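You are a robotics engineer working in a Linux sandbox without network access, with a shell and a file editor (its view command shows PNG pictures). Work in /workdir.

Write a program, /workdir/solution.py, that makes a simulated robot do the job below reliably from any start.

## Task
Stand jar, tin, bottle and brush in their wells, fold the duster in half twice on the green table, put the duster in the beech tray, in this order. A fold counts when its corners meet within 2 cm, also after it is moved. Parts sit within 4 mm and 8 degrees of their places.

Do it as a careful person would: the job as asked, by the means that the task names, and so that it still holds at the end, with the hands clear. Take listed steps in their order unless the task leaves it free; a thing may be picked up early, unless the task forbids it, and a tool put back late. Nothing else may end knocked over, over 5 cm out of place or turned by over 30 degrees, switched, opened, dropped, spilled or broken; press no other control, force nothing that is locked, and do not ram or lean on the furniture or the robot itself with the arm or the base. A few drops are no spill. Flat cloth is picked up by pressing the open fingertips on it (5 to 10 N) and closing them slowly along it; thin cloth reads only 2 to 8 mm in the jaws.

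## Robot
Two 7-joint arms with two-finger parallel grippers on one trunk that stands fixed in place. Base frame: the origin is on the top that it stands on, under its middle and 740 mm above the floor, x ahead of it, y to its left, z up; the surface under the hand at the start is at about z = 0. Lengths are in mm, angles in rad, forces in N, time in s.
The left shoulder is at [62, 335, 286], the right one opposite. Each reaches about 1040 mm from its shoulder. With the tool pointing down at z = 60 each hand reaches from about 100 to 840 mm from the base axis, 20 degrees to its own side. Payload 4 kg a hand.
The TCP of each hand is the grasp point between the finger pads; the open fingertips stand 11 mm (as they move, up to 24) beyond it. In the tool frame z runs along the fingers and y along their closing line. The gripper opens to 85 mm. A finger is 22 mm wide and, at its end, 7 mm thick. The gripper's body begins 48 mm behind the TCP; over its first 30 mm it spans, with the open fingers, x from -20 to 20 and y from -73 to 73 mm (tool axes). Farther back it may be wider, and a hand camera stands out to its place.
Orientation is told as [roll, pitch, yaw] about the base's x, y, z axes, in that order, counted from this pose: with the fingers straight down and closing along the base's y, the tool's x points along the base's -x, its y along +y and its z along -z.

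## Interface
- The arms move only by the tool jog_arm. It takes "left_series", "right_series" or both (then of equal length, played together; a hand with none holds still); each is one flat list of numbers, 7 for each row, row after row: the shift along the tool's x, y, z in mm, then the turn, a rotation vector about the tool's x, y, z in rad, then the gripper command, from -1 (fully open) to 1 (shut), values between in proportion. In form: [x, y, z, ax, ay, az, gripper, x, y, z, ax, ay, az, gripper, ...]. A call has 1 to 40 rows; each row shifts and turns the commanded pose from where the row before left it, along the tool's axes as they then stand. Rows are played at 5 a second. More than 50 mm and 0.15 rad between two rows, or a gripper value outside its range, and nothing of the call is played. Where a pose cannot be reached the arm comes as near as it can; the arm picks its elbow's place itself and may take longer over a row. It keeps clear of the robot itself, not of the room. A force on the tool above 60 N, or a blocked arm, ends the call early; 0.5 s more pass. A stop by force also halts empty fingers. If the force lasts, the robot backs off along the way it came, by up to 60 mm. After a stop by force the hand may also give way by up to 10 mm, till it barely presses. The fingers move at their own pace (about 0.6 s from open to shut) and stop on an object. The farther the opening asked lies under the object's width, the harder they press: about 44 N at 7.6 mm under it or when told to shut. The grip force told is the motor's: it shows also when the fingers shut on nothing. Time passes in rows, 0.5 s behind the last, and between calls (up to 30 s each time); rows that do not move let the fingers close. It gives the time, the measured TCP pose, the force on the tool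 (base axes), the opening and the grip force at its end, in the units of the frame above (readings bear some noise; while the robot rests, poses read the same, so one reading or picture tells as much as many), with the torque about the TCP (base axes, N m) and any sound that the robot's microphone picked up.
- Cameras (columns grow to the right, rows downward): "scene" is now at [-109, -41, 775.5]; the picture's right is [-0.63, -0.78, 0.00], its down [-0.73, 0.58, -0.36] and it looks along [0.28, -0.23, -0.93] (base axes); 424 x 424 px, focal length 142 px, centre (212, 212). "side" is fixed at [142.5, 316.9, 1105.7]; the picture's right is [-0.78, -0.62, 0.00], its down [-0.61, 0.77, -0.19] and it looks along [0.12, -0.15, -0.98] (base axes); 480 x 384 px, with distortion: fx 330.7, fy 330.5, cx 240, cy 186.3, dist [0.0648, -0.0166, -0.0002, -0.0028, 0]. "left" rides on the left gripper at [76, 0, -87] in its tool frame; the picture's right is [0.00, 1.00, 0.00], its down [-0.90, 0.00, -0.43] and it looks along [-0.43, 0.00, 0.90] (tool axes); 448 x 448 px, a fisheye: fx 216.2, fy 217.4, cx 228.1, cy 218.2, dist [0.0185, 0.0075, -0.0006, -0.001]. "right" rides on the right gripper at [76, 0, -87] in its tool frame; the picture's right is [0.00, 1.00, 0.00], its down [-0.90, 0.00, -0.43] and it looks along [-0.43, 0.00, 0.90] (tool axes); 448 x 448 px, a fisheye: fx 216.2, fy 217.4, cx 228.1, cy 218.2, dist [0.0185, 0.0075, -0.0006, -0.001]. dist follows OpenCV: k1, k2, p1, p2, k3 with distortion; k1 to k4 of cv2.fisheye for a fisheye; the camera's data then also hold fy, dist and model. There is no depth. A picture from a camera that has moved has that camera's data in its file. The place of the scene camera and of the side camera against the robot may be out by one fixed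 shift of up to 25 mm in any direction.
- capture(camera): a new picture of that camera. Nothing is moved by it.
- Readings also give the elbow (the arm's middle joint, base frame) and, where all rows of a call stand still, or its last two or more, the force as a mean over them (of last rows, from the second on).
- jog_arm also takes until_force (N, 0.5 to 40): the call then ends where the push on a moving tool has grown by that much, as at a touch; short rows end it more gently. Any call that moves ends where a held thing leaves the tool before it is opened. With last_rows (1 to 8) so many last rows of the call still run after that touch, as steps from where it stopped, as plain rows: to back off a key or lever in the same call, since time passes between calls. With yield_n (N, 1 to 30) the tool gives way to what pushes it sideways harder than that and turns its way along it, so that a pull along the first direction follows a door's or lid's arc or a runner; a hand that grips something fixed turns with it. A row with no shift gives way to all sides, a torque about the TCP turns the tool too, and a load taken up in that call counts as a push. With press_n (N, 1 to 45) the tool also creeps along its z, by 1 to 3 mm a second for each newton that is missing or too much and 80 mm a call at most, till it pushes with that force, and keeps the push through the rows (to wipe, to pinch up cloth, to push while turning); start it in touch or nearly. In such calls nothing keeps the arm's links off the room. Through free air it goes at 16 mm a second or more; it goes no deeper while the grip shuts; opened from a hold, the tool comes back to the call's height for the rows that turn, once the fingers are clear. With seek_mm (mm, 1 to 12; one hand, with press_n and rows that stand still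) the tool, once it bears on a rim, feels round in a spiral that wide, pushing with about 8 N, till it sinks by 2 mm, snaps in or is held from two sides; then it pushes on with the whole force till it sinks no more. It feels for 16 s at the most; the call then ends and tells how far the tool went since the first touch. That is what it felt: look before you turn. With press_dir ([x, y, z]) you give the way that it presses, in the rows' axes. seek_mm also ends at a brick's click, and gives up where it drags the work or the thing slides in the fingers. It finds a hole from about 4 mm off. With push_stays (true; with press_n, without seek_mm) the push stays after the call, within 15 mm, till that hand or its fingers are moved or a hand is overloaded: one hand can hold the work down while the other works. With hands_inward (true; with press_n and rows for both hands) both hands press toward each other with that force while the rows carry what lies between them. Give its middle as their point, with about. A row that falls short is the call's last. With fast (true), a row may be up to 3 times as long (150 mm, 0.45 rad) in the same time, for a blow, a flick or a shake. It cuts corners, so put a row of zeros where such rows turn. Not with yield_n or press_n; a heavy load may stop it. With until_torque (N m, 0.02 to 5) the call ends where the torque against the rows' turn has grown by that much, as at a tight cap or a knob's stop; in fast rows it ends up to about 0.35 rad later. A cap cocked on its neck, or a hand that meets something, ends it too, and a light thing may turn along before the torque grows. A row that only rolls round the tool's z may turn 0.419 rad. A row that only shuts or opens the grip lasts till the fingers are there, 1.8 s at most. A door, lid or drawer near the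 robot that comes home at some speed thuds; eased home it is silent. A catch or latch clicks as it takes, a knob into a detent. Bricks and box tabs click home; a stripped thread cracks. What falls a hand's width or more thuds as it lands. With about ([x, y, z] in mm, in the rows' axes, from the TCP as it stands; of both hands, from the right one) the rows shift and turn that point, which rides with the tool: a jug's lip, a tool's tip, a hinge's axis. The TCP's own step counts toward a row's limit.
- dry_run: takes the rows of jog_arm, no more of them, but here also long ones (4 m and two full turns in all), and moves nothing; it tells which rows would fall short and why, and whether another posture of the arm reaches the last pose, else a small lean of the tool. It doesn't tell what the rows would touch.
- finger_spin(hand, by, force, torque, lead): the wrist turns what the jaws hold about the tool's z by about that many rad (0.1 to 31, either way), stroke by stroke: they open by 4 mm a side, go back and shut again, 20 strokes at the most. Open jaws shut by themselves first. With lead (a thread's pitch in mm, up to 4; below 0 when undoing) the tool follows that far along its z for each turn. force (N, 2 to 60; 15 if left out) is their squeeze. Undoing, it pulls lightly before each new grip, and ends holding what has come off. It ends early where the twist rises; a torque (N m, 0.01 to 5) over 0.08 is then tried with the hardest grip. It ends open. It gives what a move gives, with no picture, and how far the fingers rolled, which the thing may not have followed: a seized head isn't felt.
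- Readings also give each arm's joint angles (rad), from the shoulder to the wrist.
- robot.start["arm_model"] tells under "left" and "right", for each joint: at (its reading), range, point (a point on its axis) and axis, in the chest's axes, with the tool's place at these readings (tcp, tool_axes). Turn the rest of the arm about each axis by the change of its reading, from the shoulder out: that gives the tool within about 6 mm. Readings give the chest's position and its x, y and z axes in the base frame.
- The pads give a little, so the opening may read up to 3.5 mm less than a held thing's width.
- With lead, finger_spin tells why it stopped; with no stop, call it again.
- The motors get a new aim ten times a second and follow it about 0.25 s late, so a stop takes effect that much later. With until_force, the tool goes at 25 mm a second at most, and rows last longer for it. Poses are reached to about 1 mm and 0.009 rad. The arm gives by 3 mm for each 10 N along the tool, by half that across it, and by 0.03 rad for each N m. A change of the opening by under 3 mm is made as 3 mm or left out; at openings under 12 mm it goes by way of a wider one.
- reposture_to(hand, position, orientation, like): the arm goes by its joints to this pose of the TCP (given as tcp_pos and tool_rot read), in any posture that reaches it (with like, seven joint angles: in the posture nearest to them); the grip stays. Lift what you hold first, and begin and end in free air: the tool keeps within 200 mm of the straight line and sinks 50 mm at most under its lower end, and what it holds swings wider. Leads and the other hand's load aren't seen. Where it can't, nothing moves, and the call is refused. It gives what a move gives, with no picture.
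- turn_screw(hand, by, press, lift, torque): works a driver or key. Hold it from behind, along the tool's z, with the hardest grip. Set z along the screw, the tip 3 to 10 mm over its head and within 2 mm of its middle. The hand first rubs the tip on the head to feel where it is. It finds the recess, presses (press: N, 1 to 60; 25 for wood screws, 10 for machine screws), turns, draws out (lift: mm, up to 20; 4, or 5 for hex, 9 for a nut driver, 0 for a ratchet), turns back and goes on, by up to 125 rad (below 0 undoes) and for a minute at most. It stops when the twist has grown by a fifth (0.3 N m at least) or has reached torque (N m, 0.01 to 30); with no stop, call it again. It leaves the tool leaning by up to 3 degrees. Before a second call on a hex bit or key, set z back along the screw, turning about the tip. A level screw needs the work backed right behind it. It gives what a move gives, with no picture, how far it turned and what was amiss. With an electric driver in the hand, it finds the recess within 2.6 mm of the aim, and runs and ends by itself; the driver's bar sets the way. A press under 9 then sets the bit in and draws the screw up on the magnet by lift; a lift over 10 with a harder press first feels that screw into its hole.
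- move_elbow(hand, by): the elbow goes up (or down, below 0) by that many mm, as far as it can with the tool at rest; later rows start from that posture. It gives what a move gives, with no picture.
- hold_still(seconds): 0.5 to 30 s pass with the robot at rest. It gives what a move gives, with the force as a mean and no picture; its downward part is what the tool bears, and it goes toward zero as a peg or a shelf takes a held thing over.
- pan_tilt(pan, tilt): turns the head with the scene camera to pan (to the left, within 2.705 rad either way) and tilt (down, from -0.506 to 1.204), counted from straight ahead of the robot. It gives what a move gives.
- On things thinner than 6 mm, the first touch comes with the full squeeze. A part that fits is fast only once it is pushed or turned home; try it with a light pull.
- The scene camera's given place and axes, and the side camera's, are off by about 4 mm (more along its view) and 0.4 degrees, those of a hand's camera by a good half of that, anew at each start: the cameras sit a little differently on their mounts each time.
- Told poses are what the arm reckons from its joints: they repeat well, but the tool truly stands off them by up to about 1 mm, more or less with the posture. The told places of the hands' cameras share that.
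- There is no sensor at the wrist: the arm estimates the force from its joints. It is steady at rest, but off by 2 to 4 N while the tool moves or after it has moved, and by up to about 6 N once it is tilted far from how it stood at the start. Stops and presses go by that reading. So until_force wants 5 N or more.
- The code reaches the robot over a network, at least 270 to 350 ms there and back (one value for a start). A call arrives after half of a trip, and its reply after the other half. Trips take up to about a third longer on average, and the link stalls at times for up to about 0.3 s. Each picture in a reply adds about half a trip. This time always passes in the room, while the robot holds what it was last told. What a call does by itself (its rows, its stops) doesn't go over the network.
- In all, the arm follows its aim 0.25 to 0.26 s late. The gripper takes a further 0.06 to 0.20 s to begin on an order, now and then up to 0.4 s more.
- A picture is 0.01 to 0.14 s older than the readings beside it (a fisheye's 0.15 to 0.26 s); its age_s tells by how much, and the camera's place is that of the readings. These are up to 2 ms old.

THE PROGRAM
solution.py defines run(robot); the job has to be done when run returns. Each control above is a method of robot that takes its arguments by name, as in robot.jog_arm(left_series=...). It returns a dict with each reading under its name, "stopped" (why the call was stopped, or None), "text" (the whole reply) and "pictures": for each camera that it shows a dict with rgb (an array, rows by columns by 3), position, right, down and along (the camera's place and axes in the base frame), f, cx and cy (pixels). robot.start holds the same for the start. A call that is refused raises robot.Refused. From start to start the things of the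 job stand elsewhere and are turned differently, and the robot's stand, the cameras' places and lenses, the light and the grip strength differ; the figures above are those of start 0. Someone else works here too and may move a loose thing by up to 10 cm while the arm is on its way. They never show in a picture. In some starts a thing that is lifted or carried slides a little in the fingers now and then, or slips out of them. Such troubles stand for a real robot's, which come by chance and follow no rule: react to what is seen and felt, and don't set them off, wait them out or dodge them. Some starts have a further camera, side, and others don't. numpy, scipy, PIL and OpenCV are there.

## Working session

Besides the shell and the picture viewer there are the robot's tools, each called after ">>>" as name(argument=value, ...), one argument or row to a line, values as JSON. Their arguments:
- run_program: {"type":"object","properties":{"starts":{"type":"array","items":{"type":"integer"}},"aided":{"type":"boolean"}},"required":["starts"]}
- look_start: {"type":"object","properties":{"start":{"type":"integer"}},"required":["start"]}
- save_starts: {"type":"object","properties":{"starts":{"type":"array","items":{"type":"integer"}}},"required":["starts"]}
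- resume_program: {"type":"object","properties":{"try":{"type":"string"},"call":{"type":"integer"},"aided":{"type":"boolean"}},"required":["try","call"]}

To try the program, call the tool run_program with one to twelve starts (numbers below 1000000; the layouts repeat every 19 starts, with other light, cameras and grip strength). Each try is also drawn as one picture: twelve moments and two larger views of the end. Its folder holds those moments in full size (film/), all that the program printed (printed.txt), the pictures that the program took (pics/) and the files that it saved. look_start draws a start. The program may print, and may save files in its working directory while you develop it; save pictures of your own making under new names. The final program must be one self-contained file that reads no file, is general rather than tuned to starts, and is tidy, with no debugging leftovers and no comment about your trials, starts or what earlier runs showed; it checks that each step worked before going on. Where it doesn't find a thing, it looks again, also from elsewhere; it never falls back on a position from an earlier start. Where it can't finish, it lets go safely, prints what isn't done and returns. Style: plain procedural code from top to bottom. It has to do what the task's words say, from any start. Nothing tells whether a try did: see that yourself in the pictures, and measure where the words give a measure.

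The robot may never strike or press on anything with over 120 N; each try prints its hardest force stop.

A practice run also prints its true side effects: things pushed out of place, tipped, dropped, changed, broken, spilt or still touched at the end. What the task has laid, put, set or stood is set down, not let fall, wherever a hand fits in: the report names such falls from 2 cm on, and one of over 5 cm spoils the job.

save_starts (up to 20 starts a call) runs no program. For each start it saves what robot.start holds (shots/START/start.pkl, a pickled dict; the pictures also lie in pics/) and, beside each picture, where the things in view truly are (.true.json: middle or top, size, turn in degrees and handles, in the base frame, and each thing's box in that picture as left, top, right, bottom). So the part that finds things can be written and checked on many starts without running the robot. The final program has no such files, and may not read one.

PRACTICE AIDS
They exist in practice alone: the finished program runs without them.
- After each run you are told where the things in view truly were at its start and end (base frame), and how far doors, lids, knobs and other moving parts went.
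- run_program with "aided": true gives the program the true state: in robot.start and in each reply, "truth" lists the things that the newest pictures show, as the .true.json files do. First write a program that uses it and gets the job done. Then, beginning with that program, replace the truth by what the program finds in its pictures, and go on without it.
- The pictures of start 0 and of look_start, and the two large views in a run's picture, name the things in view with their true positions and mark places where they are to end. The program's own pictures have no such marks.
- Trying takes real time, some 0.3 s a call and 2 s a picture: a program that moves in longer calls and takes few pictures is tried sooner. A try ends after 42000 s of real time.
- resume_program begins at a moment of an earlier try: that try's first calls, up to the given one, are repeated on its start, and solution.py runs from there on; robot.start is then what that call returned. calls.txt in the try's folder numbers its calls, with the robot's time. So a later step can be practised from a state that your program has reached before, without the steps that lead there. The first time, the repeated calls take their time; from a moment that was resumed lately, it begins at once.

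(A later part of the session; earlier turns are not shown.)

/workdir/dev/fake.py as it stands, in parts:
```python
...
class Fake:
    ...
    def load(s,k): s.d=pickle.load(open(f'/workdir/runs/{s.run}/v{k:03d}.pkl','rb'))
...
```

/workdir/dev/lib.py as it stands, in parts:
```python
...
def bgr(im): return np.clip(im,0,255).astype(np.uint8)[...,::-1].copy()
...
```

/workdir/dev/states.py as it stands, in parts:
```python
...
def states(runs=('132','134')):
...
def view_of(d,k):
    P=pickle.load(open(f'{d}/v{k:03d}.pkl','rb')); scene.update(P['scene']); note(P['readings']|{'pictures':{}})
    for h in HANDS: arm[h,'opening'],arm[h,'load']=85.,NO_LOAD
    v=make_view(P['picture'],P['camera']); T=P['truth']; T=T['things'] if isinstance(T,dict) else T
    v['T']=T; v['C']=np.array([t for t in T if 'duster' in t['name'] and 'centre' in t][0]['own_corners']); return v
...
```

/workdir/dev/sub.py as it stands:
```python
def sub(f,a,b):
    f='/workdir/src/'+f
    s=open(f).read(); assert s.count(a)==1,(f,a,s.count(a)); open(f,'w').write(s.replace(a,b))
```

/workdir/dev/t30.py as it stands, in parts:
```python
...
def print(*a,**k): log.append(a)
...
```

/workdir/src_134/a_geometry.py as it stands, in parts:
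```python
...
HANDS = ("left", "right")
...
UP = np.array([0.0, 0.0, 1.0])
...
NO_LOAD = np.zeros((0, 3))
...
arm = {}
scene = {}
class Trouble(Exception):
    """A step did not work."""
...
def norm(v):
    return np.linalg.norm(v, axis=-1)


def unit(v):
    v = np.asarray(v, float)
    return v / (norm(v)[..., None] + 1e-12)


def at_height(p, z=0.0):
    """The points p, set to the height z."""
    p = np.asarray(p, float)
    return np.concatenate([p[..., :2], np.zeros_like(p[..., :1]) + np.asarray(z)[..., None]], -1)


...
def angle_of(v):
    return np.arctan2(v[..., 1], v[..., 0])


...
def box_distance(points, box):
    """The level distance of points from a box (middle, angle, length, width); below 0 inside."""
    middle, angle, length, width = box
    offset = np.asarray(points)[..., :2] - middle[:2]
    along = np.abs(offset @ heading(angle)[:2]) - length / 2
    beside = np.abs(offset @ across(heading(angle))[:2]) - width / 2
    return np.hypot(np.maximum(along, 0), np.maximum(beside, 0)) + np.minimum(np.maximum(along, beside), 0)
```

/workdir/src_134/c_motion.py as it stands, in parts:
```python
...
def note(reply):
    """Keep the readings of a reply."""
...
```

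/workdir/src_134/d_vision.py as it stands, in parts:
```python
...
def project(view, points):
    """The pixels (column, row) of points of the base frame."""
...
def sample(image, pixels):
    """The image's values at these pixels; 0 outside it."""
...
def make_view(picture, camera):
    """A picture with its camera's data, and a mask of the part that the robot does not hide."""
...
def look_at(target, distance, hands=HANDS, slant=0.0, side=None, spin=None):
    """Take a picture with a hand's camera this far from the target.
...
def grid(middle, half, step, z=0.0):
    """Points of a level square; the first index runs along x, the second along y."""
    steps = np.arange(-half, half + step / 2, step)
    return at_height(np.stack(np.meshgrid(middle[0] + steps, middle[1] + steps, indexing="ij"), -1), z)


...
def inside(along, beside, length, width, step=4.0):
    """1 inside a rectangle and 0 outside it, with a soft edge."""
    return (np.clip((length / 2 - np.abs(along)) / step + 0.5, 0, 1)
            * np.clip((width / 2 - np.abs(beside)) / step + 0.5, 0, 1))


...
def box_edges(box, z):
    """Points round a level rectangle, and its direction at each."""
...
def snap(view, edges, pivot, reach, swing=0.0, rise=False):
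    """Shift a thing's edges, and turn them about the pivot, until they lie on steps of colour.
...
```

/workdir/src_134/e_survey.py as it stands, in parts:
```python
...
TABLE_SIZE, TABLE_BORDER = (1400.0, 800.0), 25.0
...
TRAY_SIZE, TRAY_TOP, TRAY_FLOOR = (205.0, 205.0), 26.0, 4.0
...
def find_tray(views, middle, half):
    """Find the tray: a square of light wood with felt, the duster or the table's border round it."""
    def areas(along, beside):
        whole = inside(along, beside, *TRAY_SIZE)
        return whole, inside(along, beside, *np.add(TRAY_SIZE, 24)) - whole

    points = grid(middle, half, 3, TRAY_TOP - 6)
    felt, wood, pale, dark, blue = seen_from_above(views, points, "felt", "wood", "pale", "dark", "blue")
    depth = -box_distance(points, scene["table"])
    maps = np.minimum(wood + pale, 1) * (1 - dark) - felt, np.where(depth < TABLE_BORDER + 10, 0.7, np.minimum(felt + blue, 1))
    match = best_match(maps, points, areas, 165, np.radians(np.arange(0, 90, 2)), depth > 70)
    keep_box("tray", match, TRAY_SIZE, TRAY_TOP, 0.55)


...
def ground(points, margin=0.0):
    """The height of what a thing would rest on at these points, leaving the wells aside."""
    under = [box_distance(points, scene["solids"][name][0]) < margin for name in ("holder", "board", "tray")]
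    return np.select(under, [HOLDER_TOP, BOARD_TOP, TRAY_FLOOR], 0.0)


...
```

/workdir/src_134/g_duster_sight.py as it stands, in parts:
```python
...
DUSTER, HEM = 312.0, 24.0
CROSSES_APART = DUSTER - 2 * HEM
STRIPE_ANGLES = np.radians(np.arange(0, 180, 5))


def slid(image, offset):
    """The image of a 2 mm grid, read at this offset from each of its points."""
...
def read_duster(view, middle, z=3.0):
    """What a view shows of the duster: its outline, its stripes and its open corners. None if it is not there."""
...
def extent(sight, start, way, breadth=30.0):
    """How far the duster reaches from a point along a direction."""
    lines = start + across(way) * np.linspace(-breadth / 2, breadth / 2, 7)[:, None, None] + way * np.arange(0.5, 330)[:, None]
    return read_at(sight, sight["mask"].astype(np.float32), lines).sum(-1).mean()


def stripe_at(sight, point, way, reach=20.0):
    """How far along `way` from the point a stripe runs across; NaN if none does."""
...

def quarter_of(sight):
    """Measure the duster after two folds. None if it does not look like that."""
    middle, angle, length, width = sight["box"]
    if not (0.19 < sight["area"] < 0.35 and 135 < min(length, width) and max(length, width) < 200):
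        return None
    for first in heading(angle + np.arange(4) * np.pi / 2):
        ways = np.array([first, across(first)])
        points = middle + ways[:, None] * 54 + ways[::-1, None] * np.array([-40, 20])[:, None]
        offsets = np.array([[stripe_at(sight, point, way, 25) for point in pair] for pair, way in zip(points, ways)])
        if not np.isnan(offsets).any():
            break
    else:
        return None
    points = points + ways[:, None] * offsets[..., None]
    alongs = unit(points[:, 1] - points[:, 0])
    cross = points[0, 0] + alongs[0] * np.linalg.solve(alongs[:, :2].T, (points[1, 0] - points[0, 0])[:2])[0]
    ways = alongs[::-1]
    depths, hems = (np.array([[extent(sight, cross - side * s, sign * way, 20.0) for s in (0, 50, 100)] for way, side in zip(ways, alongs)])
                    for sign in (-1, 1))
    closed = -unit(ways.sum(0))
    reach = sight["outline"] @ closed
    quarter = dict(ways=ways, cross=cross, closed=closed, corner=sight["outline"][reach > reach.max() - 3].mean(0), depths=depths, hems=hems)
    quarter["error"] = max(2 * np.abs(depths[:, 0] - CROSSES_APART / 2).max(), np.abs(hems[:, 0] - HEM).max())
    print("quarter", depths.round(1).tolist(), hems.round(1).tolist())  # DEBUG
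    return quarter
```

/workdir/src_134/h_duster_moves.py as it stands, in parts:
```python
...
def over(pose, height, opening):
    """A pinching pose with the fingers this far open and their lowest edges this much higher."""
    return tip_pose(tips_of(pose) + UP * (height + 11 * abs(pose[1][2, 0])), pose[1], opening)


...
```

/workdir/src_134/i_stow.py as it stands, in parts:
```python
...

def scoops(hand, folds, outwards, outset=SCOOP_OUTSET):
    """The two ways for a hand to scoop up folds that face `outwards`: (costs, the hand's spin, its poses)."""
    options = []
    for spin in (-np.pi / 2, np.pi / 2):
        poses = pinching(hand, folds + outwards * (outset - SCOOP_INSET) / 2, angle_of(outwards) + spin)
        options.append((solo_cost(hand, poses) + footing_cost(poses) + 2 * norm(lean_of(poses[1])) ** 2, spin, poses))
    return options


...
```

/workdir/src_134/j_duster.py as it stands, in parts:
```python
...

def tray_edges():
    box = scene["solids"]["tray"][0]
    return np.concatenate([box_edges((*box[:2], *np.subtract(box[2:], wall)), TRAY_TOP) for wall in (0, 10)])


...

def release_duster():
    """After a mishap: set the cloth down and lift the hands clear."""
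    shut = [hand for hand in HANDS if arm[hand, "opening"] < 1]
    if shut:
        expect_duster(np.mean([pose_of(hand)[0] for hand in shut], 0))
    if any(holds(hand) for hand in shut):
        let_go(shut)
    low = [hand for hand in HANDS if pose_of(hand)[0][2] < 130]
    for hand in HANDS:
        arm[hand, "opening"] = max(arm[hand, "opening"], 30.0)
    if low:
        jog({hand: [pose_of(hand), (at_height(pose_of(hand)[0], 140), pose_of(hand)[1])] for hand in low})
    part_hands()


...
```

```bash
cd /workdir && cat > /tmp/e1.py <<'E'
exec(open('/workdir/dev/sub.py').read())
# A. tray
sub('e_survey.py','''    """Find the tray: a square of light wood with felt, the duster or the table's border round it."""
    def areas(along, beside):
        whole = inside(along, beside, *TRAY_SIZE)
        return whole, inside(along, beside, *np.add(TRAY_SIZE, 24)) - whole
''','''    """Find the tray: a square of light wood, where the duster may lie, with felt, the duster or the table's border round it."""
    def areas(along, beside):
        floor, whole = inside(along, beside, *np.subtract(TRAY_SIZE, 24)), inside(along, beside, *TRAY_SIZE)
        return floor, whole - floor, inside(along, beside, *np.add(TRAY_SIZE, 24)) - whole
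''')
sub('e_survey.py','''    depth = -box_distance(points, scene["table"])
    maps = np.minimum(wood + pale, 1) * (1 - dark) - felt, np.where(depth < TABLE_BORDER + 10, 0.7, np.minimum(felt + blue, 1))
''','''    depth, light = -box_distance(points, scene["table"]), np.minimum(wood + pale, 1) * (1 - dark)
    maps = np.minimum(light + blue, 1) - felt, light - felt - blue, np.where(depth < TABLE_BORDER + 10, 0.7, np.minimum(felt + blue, 1))
''')
s=open('src/j_duster.py').read()
a=s.index('def tray_edges'); b=s.index('def release_duster')
s=s[:a]+s[b:]
open('src/j_duster.py','w').write(s)
sub('i_stow.py','''def scoops(hand''','''def fit_tray(view):
    """Fit the tray's rim to a view. Tells whether it is about where it was thought to be."""
    middle, angle = scene["solids"]["tray"][0][:2]
    edges = np.concatenate([box_edges((middle, angle, *np.subtract(TRAY_SIZE, walls)), TRAY_TOP) for walls in (0, 10)])
    contrast, shift, swing = snap(view, edges, middle, 14.0, 0.06)
    print("tray", round(contrast, 2), (middle + shift).round(), round(math.degrees(angle + swing), 1))  # DEBUG
    if contrast > 1.15:
        scene["solids"]["tray"] = (middle + shift, angle + swing, *TRAY_SIZE), TRAY_TOP
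    return contrast > 1.15


def look_at_tray():
    """Look straight down on the tray and note exactly where it is."""
    for distance in (320, 380, 270):
        middle = scene["solids"]["tray"][0][0]
        view = look_at(middle + UP * TRAY_TOP, distance)
        if fit_tray(view):
            return
        find_tray([view], middle, 300)
        if fit_tray(view):
            return
    raise Trouble("the tray cannot be made out")


def scoops(hand''')
E
python3 /tmp/e1.py
cat > dev/tr3.py <<'E'
exec(open('/workdir/dev/states.py').read())
import builtins
def things(T): return T['things'] if isinstance(T,dict) else T
def tray_truth(v):
    t=[t for t in things(v['truth']) if t['name']=='beech tray' and 'centre' in t]
    return t[0] if t else None
def load_view(d,k):
    P=pickle.load(open(f'{d}/v{k:03d}.pkl','rb')); scene.clear(); scene.update(P['scene']); note(P['readings']|{'pictures':{}})
    for h in HANDS: arm[h,'opening'],arm[h,'load']=85.,NO_LOAD
    v=make_view(P['picture'],P['camera']); v['truth']=P['truth']; return v
_bm=best_match
def best_match(*a,**k):
    global LAST; LAST=_bm(*a,**k); return LAST
if sys.argv[1]=='survey':
  for d in sorted(glob.glob('/workdir/runs/13[24]_*')):
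    vs=[]
    for k in range(1,8):
        v=load_view(d,k)
        if 'holder' in scene['solids']: break
        vs.append(v)
    t=[x for x in map(tray_truth,vs) if x][0]; t0=time.time()
    find_tray(vs,scene['table'][0],750); b=scene['solids']['tray'][0]
    print(d[-2:],len(vs),round(LAST[0],2),(b[0]-t['centre'])[:2].round(),round(time.time()-t0,1))
else:
  for s in states(('128','132','134')):
    if s['tag'] not in 'tT': continue
    v=load_view(s['dir'],s['v']); t=tray_truth(v)
    if not t: continue
    find_tray([v],at_height(np.array(t['centre']))+[20,30,0],300); b=scene['solids']['tray'][0]; e=(b[0]-t['centre'])[:2].round(); t0=time.time()
    ok=fit_tray(v); print('   ',s['name'],round(LAST[0],2),e,ok,(scene['solids']['tray'][0][0]-t['centre'])[:2].round(1),round(time.time()-t0,1))
E
(python3 dev/tr3.py survey > /tmp/o1 &  python3 dev/tr3.py in > /tmp/o2; wait); cat /tmp/o1 /tmp/o2; grep -h '^tray' runs/13[24]_*/log.txt | awk '{print $2}' | sort -n | tr '\n' ' '
```

```text
tray 1.44 [464. 301.   0.] 9.1
    128_39t60 0.74 [-1.  3.] True [0.7 0.9] 0.5
tray 1.7 [374. 720.   0.] 17.5
    128_41t59 0.76 [-4.  0.] True [-1.  -0.4] 0.5
tray 1.64 [324. 701.   0.] 73.2
    128_42t61 0.79 [-4.  0.] True [-1.6 -0.5] 0.4
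tray 1.62 [360. 788.   0.] 82.9
    128_46t47 0.78 [-4. -3.] True [-0.7 -0.1] 0.4
tray 1.54 [410. 761.   0.] 85.6
    128_55t62 0.71 [-1.  0.] True [-0.1  0.6] 0.5
tray 1.55 [408. 759.   0.] 85.4
    132_74t42 0.72 [-4.  0.] True [-1.6 -0.9] 0.6
tray 1.61 [406. 691.   0.] 85.4
    132_75t64 0.71 [-4.  0.] True [-1.9 -0.1] 0.6
tray 1.67 [375. 722.   0.] 17.2
    132_79t57 0.73 [-4.  3.] True [-0.3  2.5] 0.5
tray 1.64 [326. 702.   0.] 73.1
    132_80t79 0.77 [-1.  0.] True [-0.4  1.3] 0.5
tray 1.49 [437. 594.   0.] 0.4
    132_82t51 0.77 [-4. -3.] True [-1.7 -0.9] 0.5
tray 1.5 [438. 594.   0.] 0.5
    132_82t74 0.77 [-4. -3.] True [-1.4 -0.7] 0.5
tray 1.57 [361. 789.   0.] 82.7
    132_84t41 0.71 [-1.  0.] True [-0.6  0.9] 0.5
tray 1.67 [737. 378.   0.] 44.0
    132_85t54 0.76 [-1.  0.] True [0.9 0.2] 0.5
tray 1.44 [398. 796.   0.] 1.7
    134_87t55 0.81 [-1.  0.] True [-0.7  1.1] 0.5
tray 1.52 [386. 746.   0.] 85.8
    134_88t62 0.82 [-1. -3.] True [-0.3 -1. ] 0.6
tray 1.5 [332. 610.   0.] 2.7
    134_89T66 0.75 [-1.  0.] True [0.9 1.9] 0.5
tray 1.57 [637. 302.   0.] 41.9
    134_91t67 0.8 [-1.  3.] True [-0.5  1.1] 0.5
tray 1.63 [408. 760.   0.] 85.4
    134_93t53 0.79 [-4.  0.] True [-2.5  0.3] 0.5
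tray 1.56 [647. 341.   0.] 63.0
    134_95T45 0.71 [-1.  3.] True [0.1 0.2] 0.5
tray 1.55 [462. 300.   0.] 8.9
    134_96t49 0.72 [-4.  0.] True [-1.5 -0.1] 0.5
tray 0.74 [532. 297.   0.] 10.8
    134_96T53 0.66 [77. 12.] False [77. 12.] 0.5
tray 1.56 [468. 285.   0.] 10.8
    134_96t109 0.77 [-4.  0.] True [-2.1  0.4] 0.5
0.62 0.73 0.84 0.85 0.9 0.98 0.99 1.42 1.44 1.45 1.45 1.46 1.47 1.47 1.47 1.47 1.47 1.48 1.48 1.5 1.51 1.54 1.55 1.56 1.57 1.59 1.6 1.6 1.6 1.6 1.6 1.6 1.61 1.62 1.62 1.62 1.62 1.63 1.63 1.65 1.66 1.66 1.66 1.68 1.74 Traceback (most recent call last):
  File "/workdir/dev/tr3.py", line 21, in <module>
    t=[x for x in map(tray_truth,vs) if x][0]; t0=time.time()
      ~~~~~~~~~~~~~~~~~~~~~~~~~~~~~~~~~~~~^^^
IndexError: list index out of range
```

```bash
cd /workdir && python3 - <<'E'
s=open('dev/tr3.py').read()
s=s.replace("    t=[x for x in map(tray_truth,vs) if x][0]; t0=time.time()","    t=dict(centre=pickle.load(open(f'{d}/v012.pkl','rb'))['scene']['solids']['tray'][0][0]); t0=time.time()")
open('dev/tr3.py','w').write(s)
E
python3 dev/tr3.py survey | tr '\n' ';'
cat > /tmp/a.py <<'E'
exec(open('/workdir/dev/states.py').read())
v=view_of('/workdir/runs/134_start96',53); print([t for t in v['T'] if 'tray' in t['name']], scene['solids']['tray'], v['position'])
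cv2.imwrite('/workdir/out/t.png',bgr(v['rgb']))
E
python3 /tmp/a.py
```

```text
73 4 0.8 [15. 12.] 1.2;74 5 0.77 [ 3. -3.] 1.2;75 5 0.77 [ 6. -3.] 1.2;76 4 0.79 [3. 0.] 1.2;77 5 0.75 [3. 0.] 1.2;78 5 0.8 [ 0. -3.] 1.3;79 5 0.79 [6. 0.] 1.3;80 5 0.8 [3. 3.] 1.4;81 5 0.76 [ 0. -3.] 1.3;82 6 0.82 [3. 6.] 1.3;84 5 0.79 [6. 6.] 1.2;85 4 0.77 [-3. -3.] 1.2;83 5 0.8 [ 3. -3.] 1.3;86 5 0.77 [3. 3.] 1.2;87 5 0.84 [ 3. -3.] 1.2;88 5 0.83 [ 3. -3.] 1.3;89 5 0.83 [0. 0.] 1.3;90 5 0.79 [3. 0.] 1.3;91 4 0.84 [ 0. -3.] 1.2;92 4 0.8 [6. 3.] 1.3;93 5 0.79 [3. 0.] 1.4;94 5 0.78 [ 3. -3.] 1.3;95 4 0.78 [3. 0.] 1.3;96 5 0.77 [3. 0.] 1.4;[{'name': 'beech tray', 'top': [470.0, 285.0, 4.0], 'size': [195.0, 195.0], 'yaw': 101.0}, {'name': 'beech tray', 'centre': [470.0, 285.0, 13.0], 'size': [205.0, 205.0, 26.0], 'yaw': 101.0, 'tilt': 0, 'foot_top_z': [0.0, 26.0]}] ((array([554.52907549, 302.88594866,   0.        ]), np.float64(1.4326277349732803), 205.0, 205.0), 26.0) [550.24669997 299.82200489 237.91512724]
```

View /workdir/out/t.png

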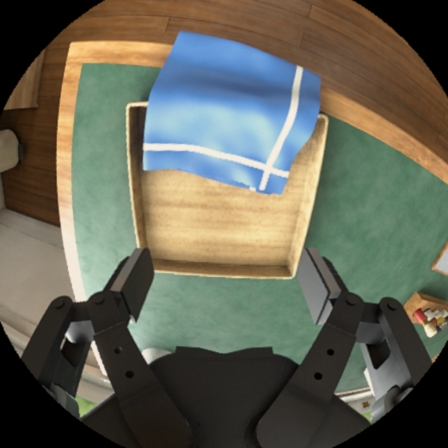

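```bash
cd /workdir && cat > /tmp/e2.py <<'E'
exec(open('/workdir/dev/sub.py').read())
s=open('src/g_duster_sight.py').read()
a=s.index('def quarter_of')
s=s[:a]+'''def is_quarter(sight):
    """Whether the duster has the outline that it should have after two folds."""
    return 0.19 < sight["area"] < 0.35 and 135 < min(sight["box"][2:]) and max(sight["box"][2:]) < 200


def open_corner(sight):
    """The top layer's cross after two folds, and the directions of its two long arms. None if that corner is turned over."""
    for _, cross, arms in sight["crosses"]:
        if norm(cross + 54 * arms.sum(0) - sight["box"][0]) < 28:
            asides = np.nan_to_num([stripe_at(sight, cross + 90 * way, side) for way, side in (arms, arms[::-1])])
            return cross, unit(90 * arms + asides[:, None] * arms[::-1])
    return None


def cloth_round(view, middle):
    """The points round this one, and level with it, at which a view shows the duster."""
    points = grid(middle, 70, 1.0, middle[2])
    blue = ndimage.binary_opening(cv2.GaussianBlur(sample(view["blue"], project(view, points)), (0, 0), 1) > 0.5)
    labels = ndimage.label(blue)[0]
    return points[blue & (np.bincount(labels.ravel())[labels] > 40)]


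def corner_gap(sight):
    """Look closely at the open corner of the twice folded duster, and estimate how far apart its four tips lie.

    A lower layer that is too long shows beyond the top one. One that is too short is hidden, but then the top layer is
    too long from its cross to the fold. A tip that stands up seems to reach farther when it is seen at a slant.
    """
    corner = open_corner(sight)
    if corner is None:
        return UNSURE_GAP
    cross, arms = corner
    outward, level = -unit(arms.sum(0)), ground(cross) + 6.0
    short = [max(2 * extent(sight, cross, way, 20.0) - CROSSES_APART, 0) for way in arms]
    view = look_at(at_height(cross + outward * 14, level), 135)
    close = read_duster(view, cross, level)
    places = [place for _, place, ways in (close["crosses"] if close else []) if norm(place - cross) < 15 and ways.sum(0) @ outward < -1]
    if not places:
        return UNSURE_GAP
    cross = at_height(places[0], level)
    cloth = cloth_round(view, cross) - cross
    reaches = cloth @ -arms.T
    long = reaches[reaches.min(1) > -12].max(0, initial=0) - HEM
    diagonal = (cloth @ outward).max(initial=0)
    blunt = max(long.sum() + 2 * HEM - math.sqrt(2) * diagonal, 0)
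    view = look_at(cross + outward * HEM, 160, slant=0.75, side=angle_of(-outward))
    ray = cross + outward * diagonal - view["position"]
    rise = (((cloth_round(view, cross) - cross) @ outward).max(initial=0) - diagonal) / max(ray @ outward / -ray[2], 0.4)
    arm["judge"] = dict(short=short, long=long, diagonal=diagonal, blunt=blunt, rise=rise, cross=cross, arms=arms)  # DEBUG
    print("judge", np.round(short), long.round(1), round(blunt, 1), round(rise, 1))  # DEBUG
    return math.hypot(*(np.maximum(long, 0) + short), blunt / 2, 0.85 * max(rise + 5, 0))
'''
open('src/g_duster_sight.py','w').write(s)
sub('g_duster_sight.py','''STRIPE_ANGLES = np.radians(np.arange(0, 180, 5))
''','''STRIPE_ANGLES = np.radians(np.arange(0, 180, 5))
# The gap that is taken to lie between the corners when one of them is turned over.
UNSURE_GAP = 25.0
''')
E
python3 /tmp/e2.py
cat > dev/jj.py <<'E'
exec(open('/workdir/dev/states.py').read())
import builtins
S=states(('128','129','132','134')); R=[]; _p=print
part=int(sys.argv[1])
for s in S[part::2]:
    print=lambda *a,**k:None
    v=view_of(s['dir'],s['v']); mid=at_height(np.array([t for t in v['T'] if t['name']=='duster'][0]['centre']))
    tray=[t for t in v['T'] if t['name']=='beech tray' and 'centre' in t]
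    def fix():
        if tray: scene['solids']['tray']=(at_height(np.array(tray[0]['centre'])),np.radians(tray[0]['yaw']),205.,205.),26.
    fix()
    sight=read_duster(v,mid,ground(mid)+6); arm.pop('judge',None)
    Q=[s['close'],s.get('back',s['close'])]
    def look_at(*a,**k):
        w=view_of(s['dir'],Q.pop(0)); fix(); return w
    try: e=corner_gap(sight) if is_quarter(sight) else 99
    except Exception as x: e=98; _p(s['name'],repr(x))
    J=arm.get('judge')
    if J and 'back' not in s:
        J['rise']=max(v['C'][:,2].max()-J['cross'][2],0); e=math.hypot(*(np.maximum(J['long'],0)+J['short']),J['blunt']/2,.85*(J['rise']+5))
    R.append(dict(name=s['name'],g=s['g'],e=e,J=J,C=v['C']))
pickle.dump(R,open(f'/workdir/out/jj{part}.pkl','wb'))
E
(python3 dev/jj.py 0 & python3 dev/jj.py 1; wait); python3 - <<'E'
import pickle,numpy as np
R=sum((pickle.load(open(f'/workdir/out/jj{p}.pkl','rb')) for p in (0,1)),[])
R.sort(key=lambda r:r['e'])
for r in R:
    J=r['J']; print(f"{r['name']:13s} e {r['e']:4.1f} g {r['g']:2.0f}", '' if not J else f"{np.round(J['short'])} {J['long'].round()} {J['blunt']:.0f} {J['rise']:.0f}")
e=np.array([r['e'] for r in R]); g=np.array([r['g'] for r in R]); good=g<19.5; print(np.mean(e[good][:,None]<e[~good][None]))
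E
```

```text
132_74t42     e  9.0 g 11 [2. 3.] [2. 3.] 5 0
134_89q60     e  9.6 g 14 [0. 0.] [6. 5.] 3 1
132_74q37     e 10.0 g 14 [3. 5.] [3. 2.] 4 0
132_85q49     e 10.3 g 16 [0. 6.] [2. 3.] 4 1
134_89q57     e 10.7 g 20 [4. 1.] [2. 7.] 4 -0
134_89q63     e 10.9 g 14 [0. 2.] [8. 3.] 3 1
132_82q69     e 10.9 g 12 [0. 3.] [4. 6.] 4 0
132_82t74     e 11.4 g 11 [0 0] [7. 6.] 4 2
134_88q56     e 11.5 g 13 [2. 2.] [3. 6.] 3 3
128_41t59     e 12.0 g 30 [0. 3.] [8. 3.] 3 2
128_41s52     e 12.2 g 22 [0. 6.] [4. 4.] 3 1
134_96t49     e 12.3 g 15 [0 0] [5. 9.] 10 0
134_96T53     e 13.2 g 22 [ 0. 10.] [4. 1.] 5 1
134_91q64     e 13.3 g 19 [8. 4.] [2. 4.] 10 -8
132_85t54     e 13.8 g 19 [0. 8.] [3. 4.] 7 1
128_40s57     e 13.9 g 14 [4. 8.] [3. 1.] 10 1
134_89T66     e 14.0 g 15 [6. 2.] [6. 0.] 3 3
129_60q32     e 14.0 g 15 [4. 0.] [6. 8.] 7 0
128_41q50     e 14.0 g 24 [0. 8.] [5. 5.] 3 0
134_91t67     e 14.3 g  9 [9. 0.] [1. 8.] 9 -2
134_88q80     e 14.5 g 31 [4. 0.] [5. 6.] 6 6
134_93q47     e 14.5 g 17 [6. 4.] [1. 8.] 3 -2
128_46t47     e 14.7 g 19 [0 0] [11.  5.] 7 4
134_87Q49     e 14.8 g 20 [10.  0.] [2. 4.] 5 3
128_41s54     e 15.0 g 18 [0. 9.] [8. 0.] 6 4
128_40q55     e 15.1 g 21 [5. 5.] [7. 2.] 10 0
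134_93Q50     e 15.4 g 22 [6. 2.] [5. 4.] 8 4
132_82q46     e 15.4 g 19 [0. 2.] [3. 7.] 6 9
129_69q24     e 15.4 g 30 [3. 0.] [ 3. 12.] 10 0
132_80q74     e 15.5 g 16 [0. 8.] [7. 2.] 2 6
134_87q46     e 15.8 g 21 [4. 9.] [4. 3.] 4 3
134_93q79     e 15.9 g 23 [3. 5.] [9. 3.] 8 2
129_69s27     e 15.9 g 28 [11.  0.] [2. 6.] 4 2
129_59q24     e 16.2 g 13 [7. 2.] [3. 7.] 6 6
128_42s56     e 17.0 g 19 [6. 2.] [-2. 11.] 16 0
129_69s30     e 17.2 g 29 [14.  0.] [2. 6.] 3 1
134_93t53     e 17.3 g 16 [0. 6.] [12.  2.] 10 4
134_95q42     e 17.5 g 37 [13.  6.] [2. 2.] 5 1
132_75t64     e 17.5 g 16 [4. 3.] [4. 6.] 8 9
132_79t57     e 17.7 g 18 [0. 3.] [11.  8.] 8 4
128_51s49     e 18.0 g 41 [1. 1.] [ 1. 15.] 11 0
134_96Q103    e 18.0 g 25 [7. 4.] [2. 9.] 10 2
128_55s55     e 18.1 g 20 [5. 0.] [4. 9.] 8 10
128_55s57     e 18.2 g 19 [6. 0.] [3. 9.] 7 10
132_84t41     e 18.3 g 20 [0 0] [2. 6.] 6 15
134_88t62     e 18.6 g 24 [0. 0.] [16.  5.] 12 0
132_75q59     e 18.7 g 21 [ 2. 11.] [6. 2.] 9 7
134_94q66     e 18.9 g 32 [0. 8.] [10.  7.] 13 -4
128_39q51     e 19.3 g 24 [2. 8.] [13.  2.] 5 3
128_46q38     e 19.5 g 26 [ 0. 14.] [10.  1.] 12 0
128_40s39     e 19.7 g 23 [9. 5.] [ 2. 10.] 9 3
134_96q100    e 20.1 g 22 [4. 3.] [7. 4.] 7 13
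128_46s40     e 20.3 g 26 [ 0. 14.] [10.  2.] 13 0
128_40s41     e 20.7 g 19 [11.  2.] [ 3. 10.] 10 5
128_51s51     e 20.9 g 39 [0. 4.] [ 1. 15.] 12 1
132_80t79     e 21.0 g 22 [0. 7.] [14.  4.] 8 7
128_55q53     e 21.0 g 26 [4. 0.] [9. 8.] 14 9
128_42s54     e 21.2 g 27 [5. 4.] [ 1. 14.] 17 0
128_48s51     e 21.3 g 35 [3. 0.] [ 0. 18.] 11 5
134_88q59     e 21.5 g 26 [3. 9.] [11.  6.] 15 -1
134_87Q52     e 21.8 g 16 [13.  8.] [4. 3.] 3 5
128_39s55     e 21.9 g 18 [ 0. 16.] [11. -1.] 6 5
128_39s53     e 22.3 g 17 [ 0. 14.] [12. -3.] 7 8
128_39t60     e 22.5 g 25 [0. 5.] [19.  0.] 9 7
134_93Q82     e 23.6 g 28 [15. 11.] [1. 4.] 8 1
128_46s42     e 24.4 g 22 [ 0. 17.] [7. 5.] 9 4
128_40q37     e 24.9 g 34 [10.  1.] [ 2. 19.] 20 0
132_79q52     e 24.9 g 25 [18.  0.] [ 1. 13.] 5 5
129_59u33     e 25.0 g 45 
129_60t38     e 25.0 g 31 
134_92q49     e 25.0 g 25 
134_96q106    e 25.0 g 20 
129_59t30     e 25.0 g 45 
134_96t109    e 25.7 g 22 [0 0] [17. 17.] 16 1
128_42q52     e 26.0 g 33 [10.  6.] [ 1. 15.] 18 0
134_95T45     e 26.6 g 40 [6. 2.] [ 5. 18.] 24 2
132_84q36     e 26.7 g 29 [0. 7.] [8. 7.] 15 19
134_96q46     e 26.9 g 19 [23.  0.] [2. 9.] 10 -1
128_48s49     e 27.0 g 41 [5. 1.] [ 0. 23.] 15 5
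128_55t62     e 28.5 g 26 [5. 0.] [18. 10.] 18 7
128_42t61     e 31.5 g 36 [8. 3.] [15. 14.] 23 3
132_82t51     e 31.6 g 35 [17.  0.] [ 2. 21.] 22 3
134_87t55     e 42.6 g 30 [35.  0.] [-1. 21.] 23 1
128_43s54     e 45.9 g 36 [ 0. 39.] [18.  1.] 20 0
128_43s52     e 48.8 g 38 [ 0. 43.] [20.  0.] 22 0
128_43q50     e 55.9 g 39 [ 0. 49.] [21.  1.] 22 5
0.8058651026392962
```

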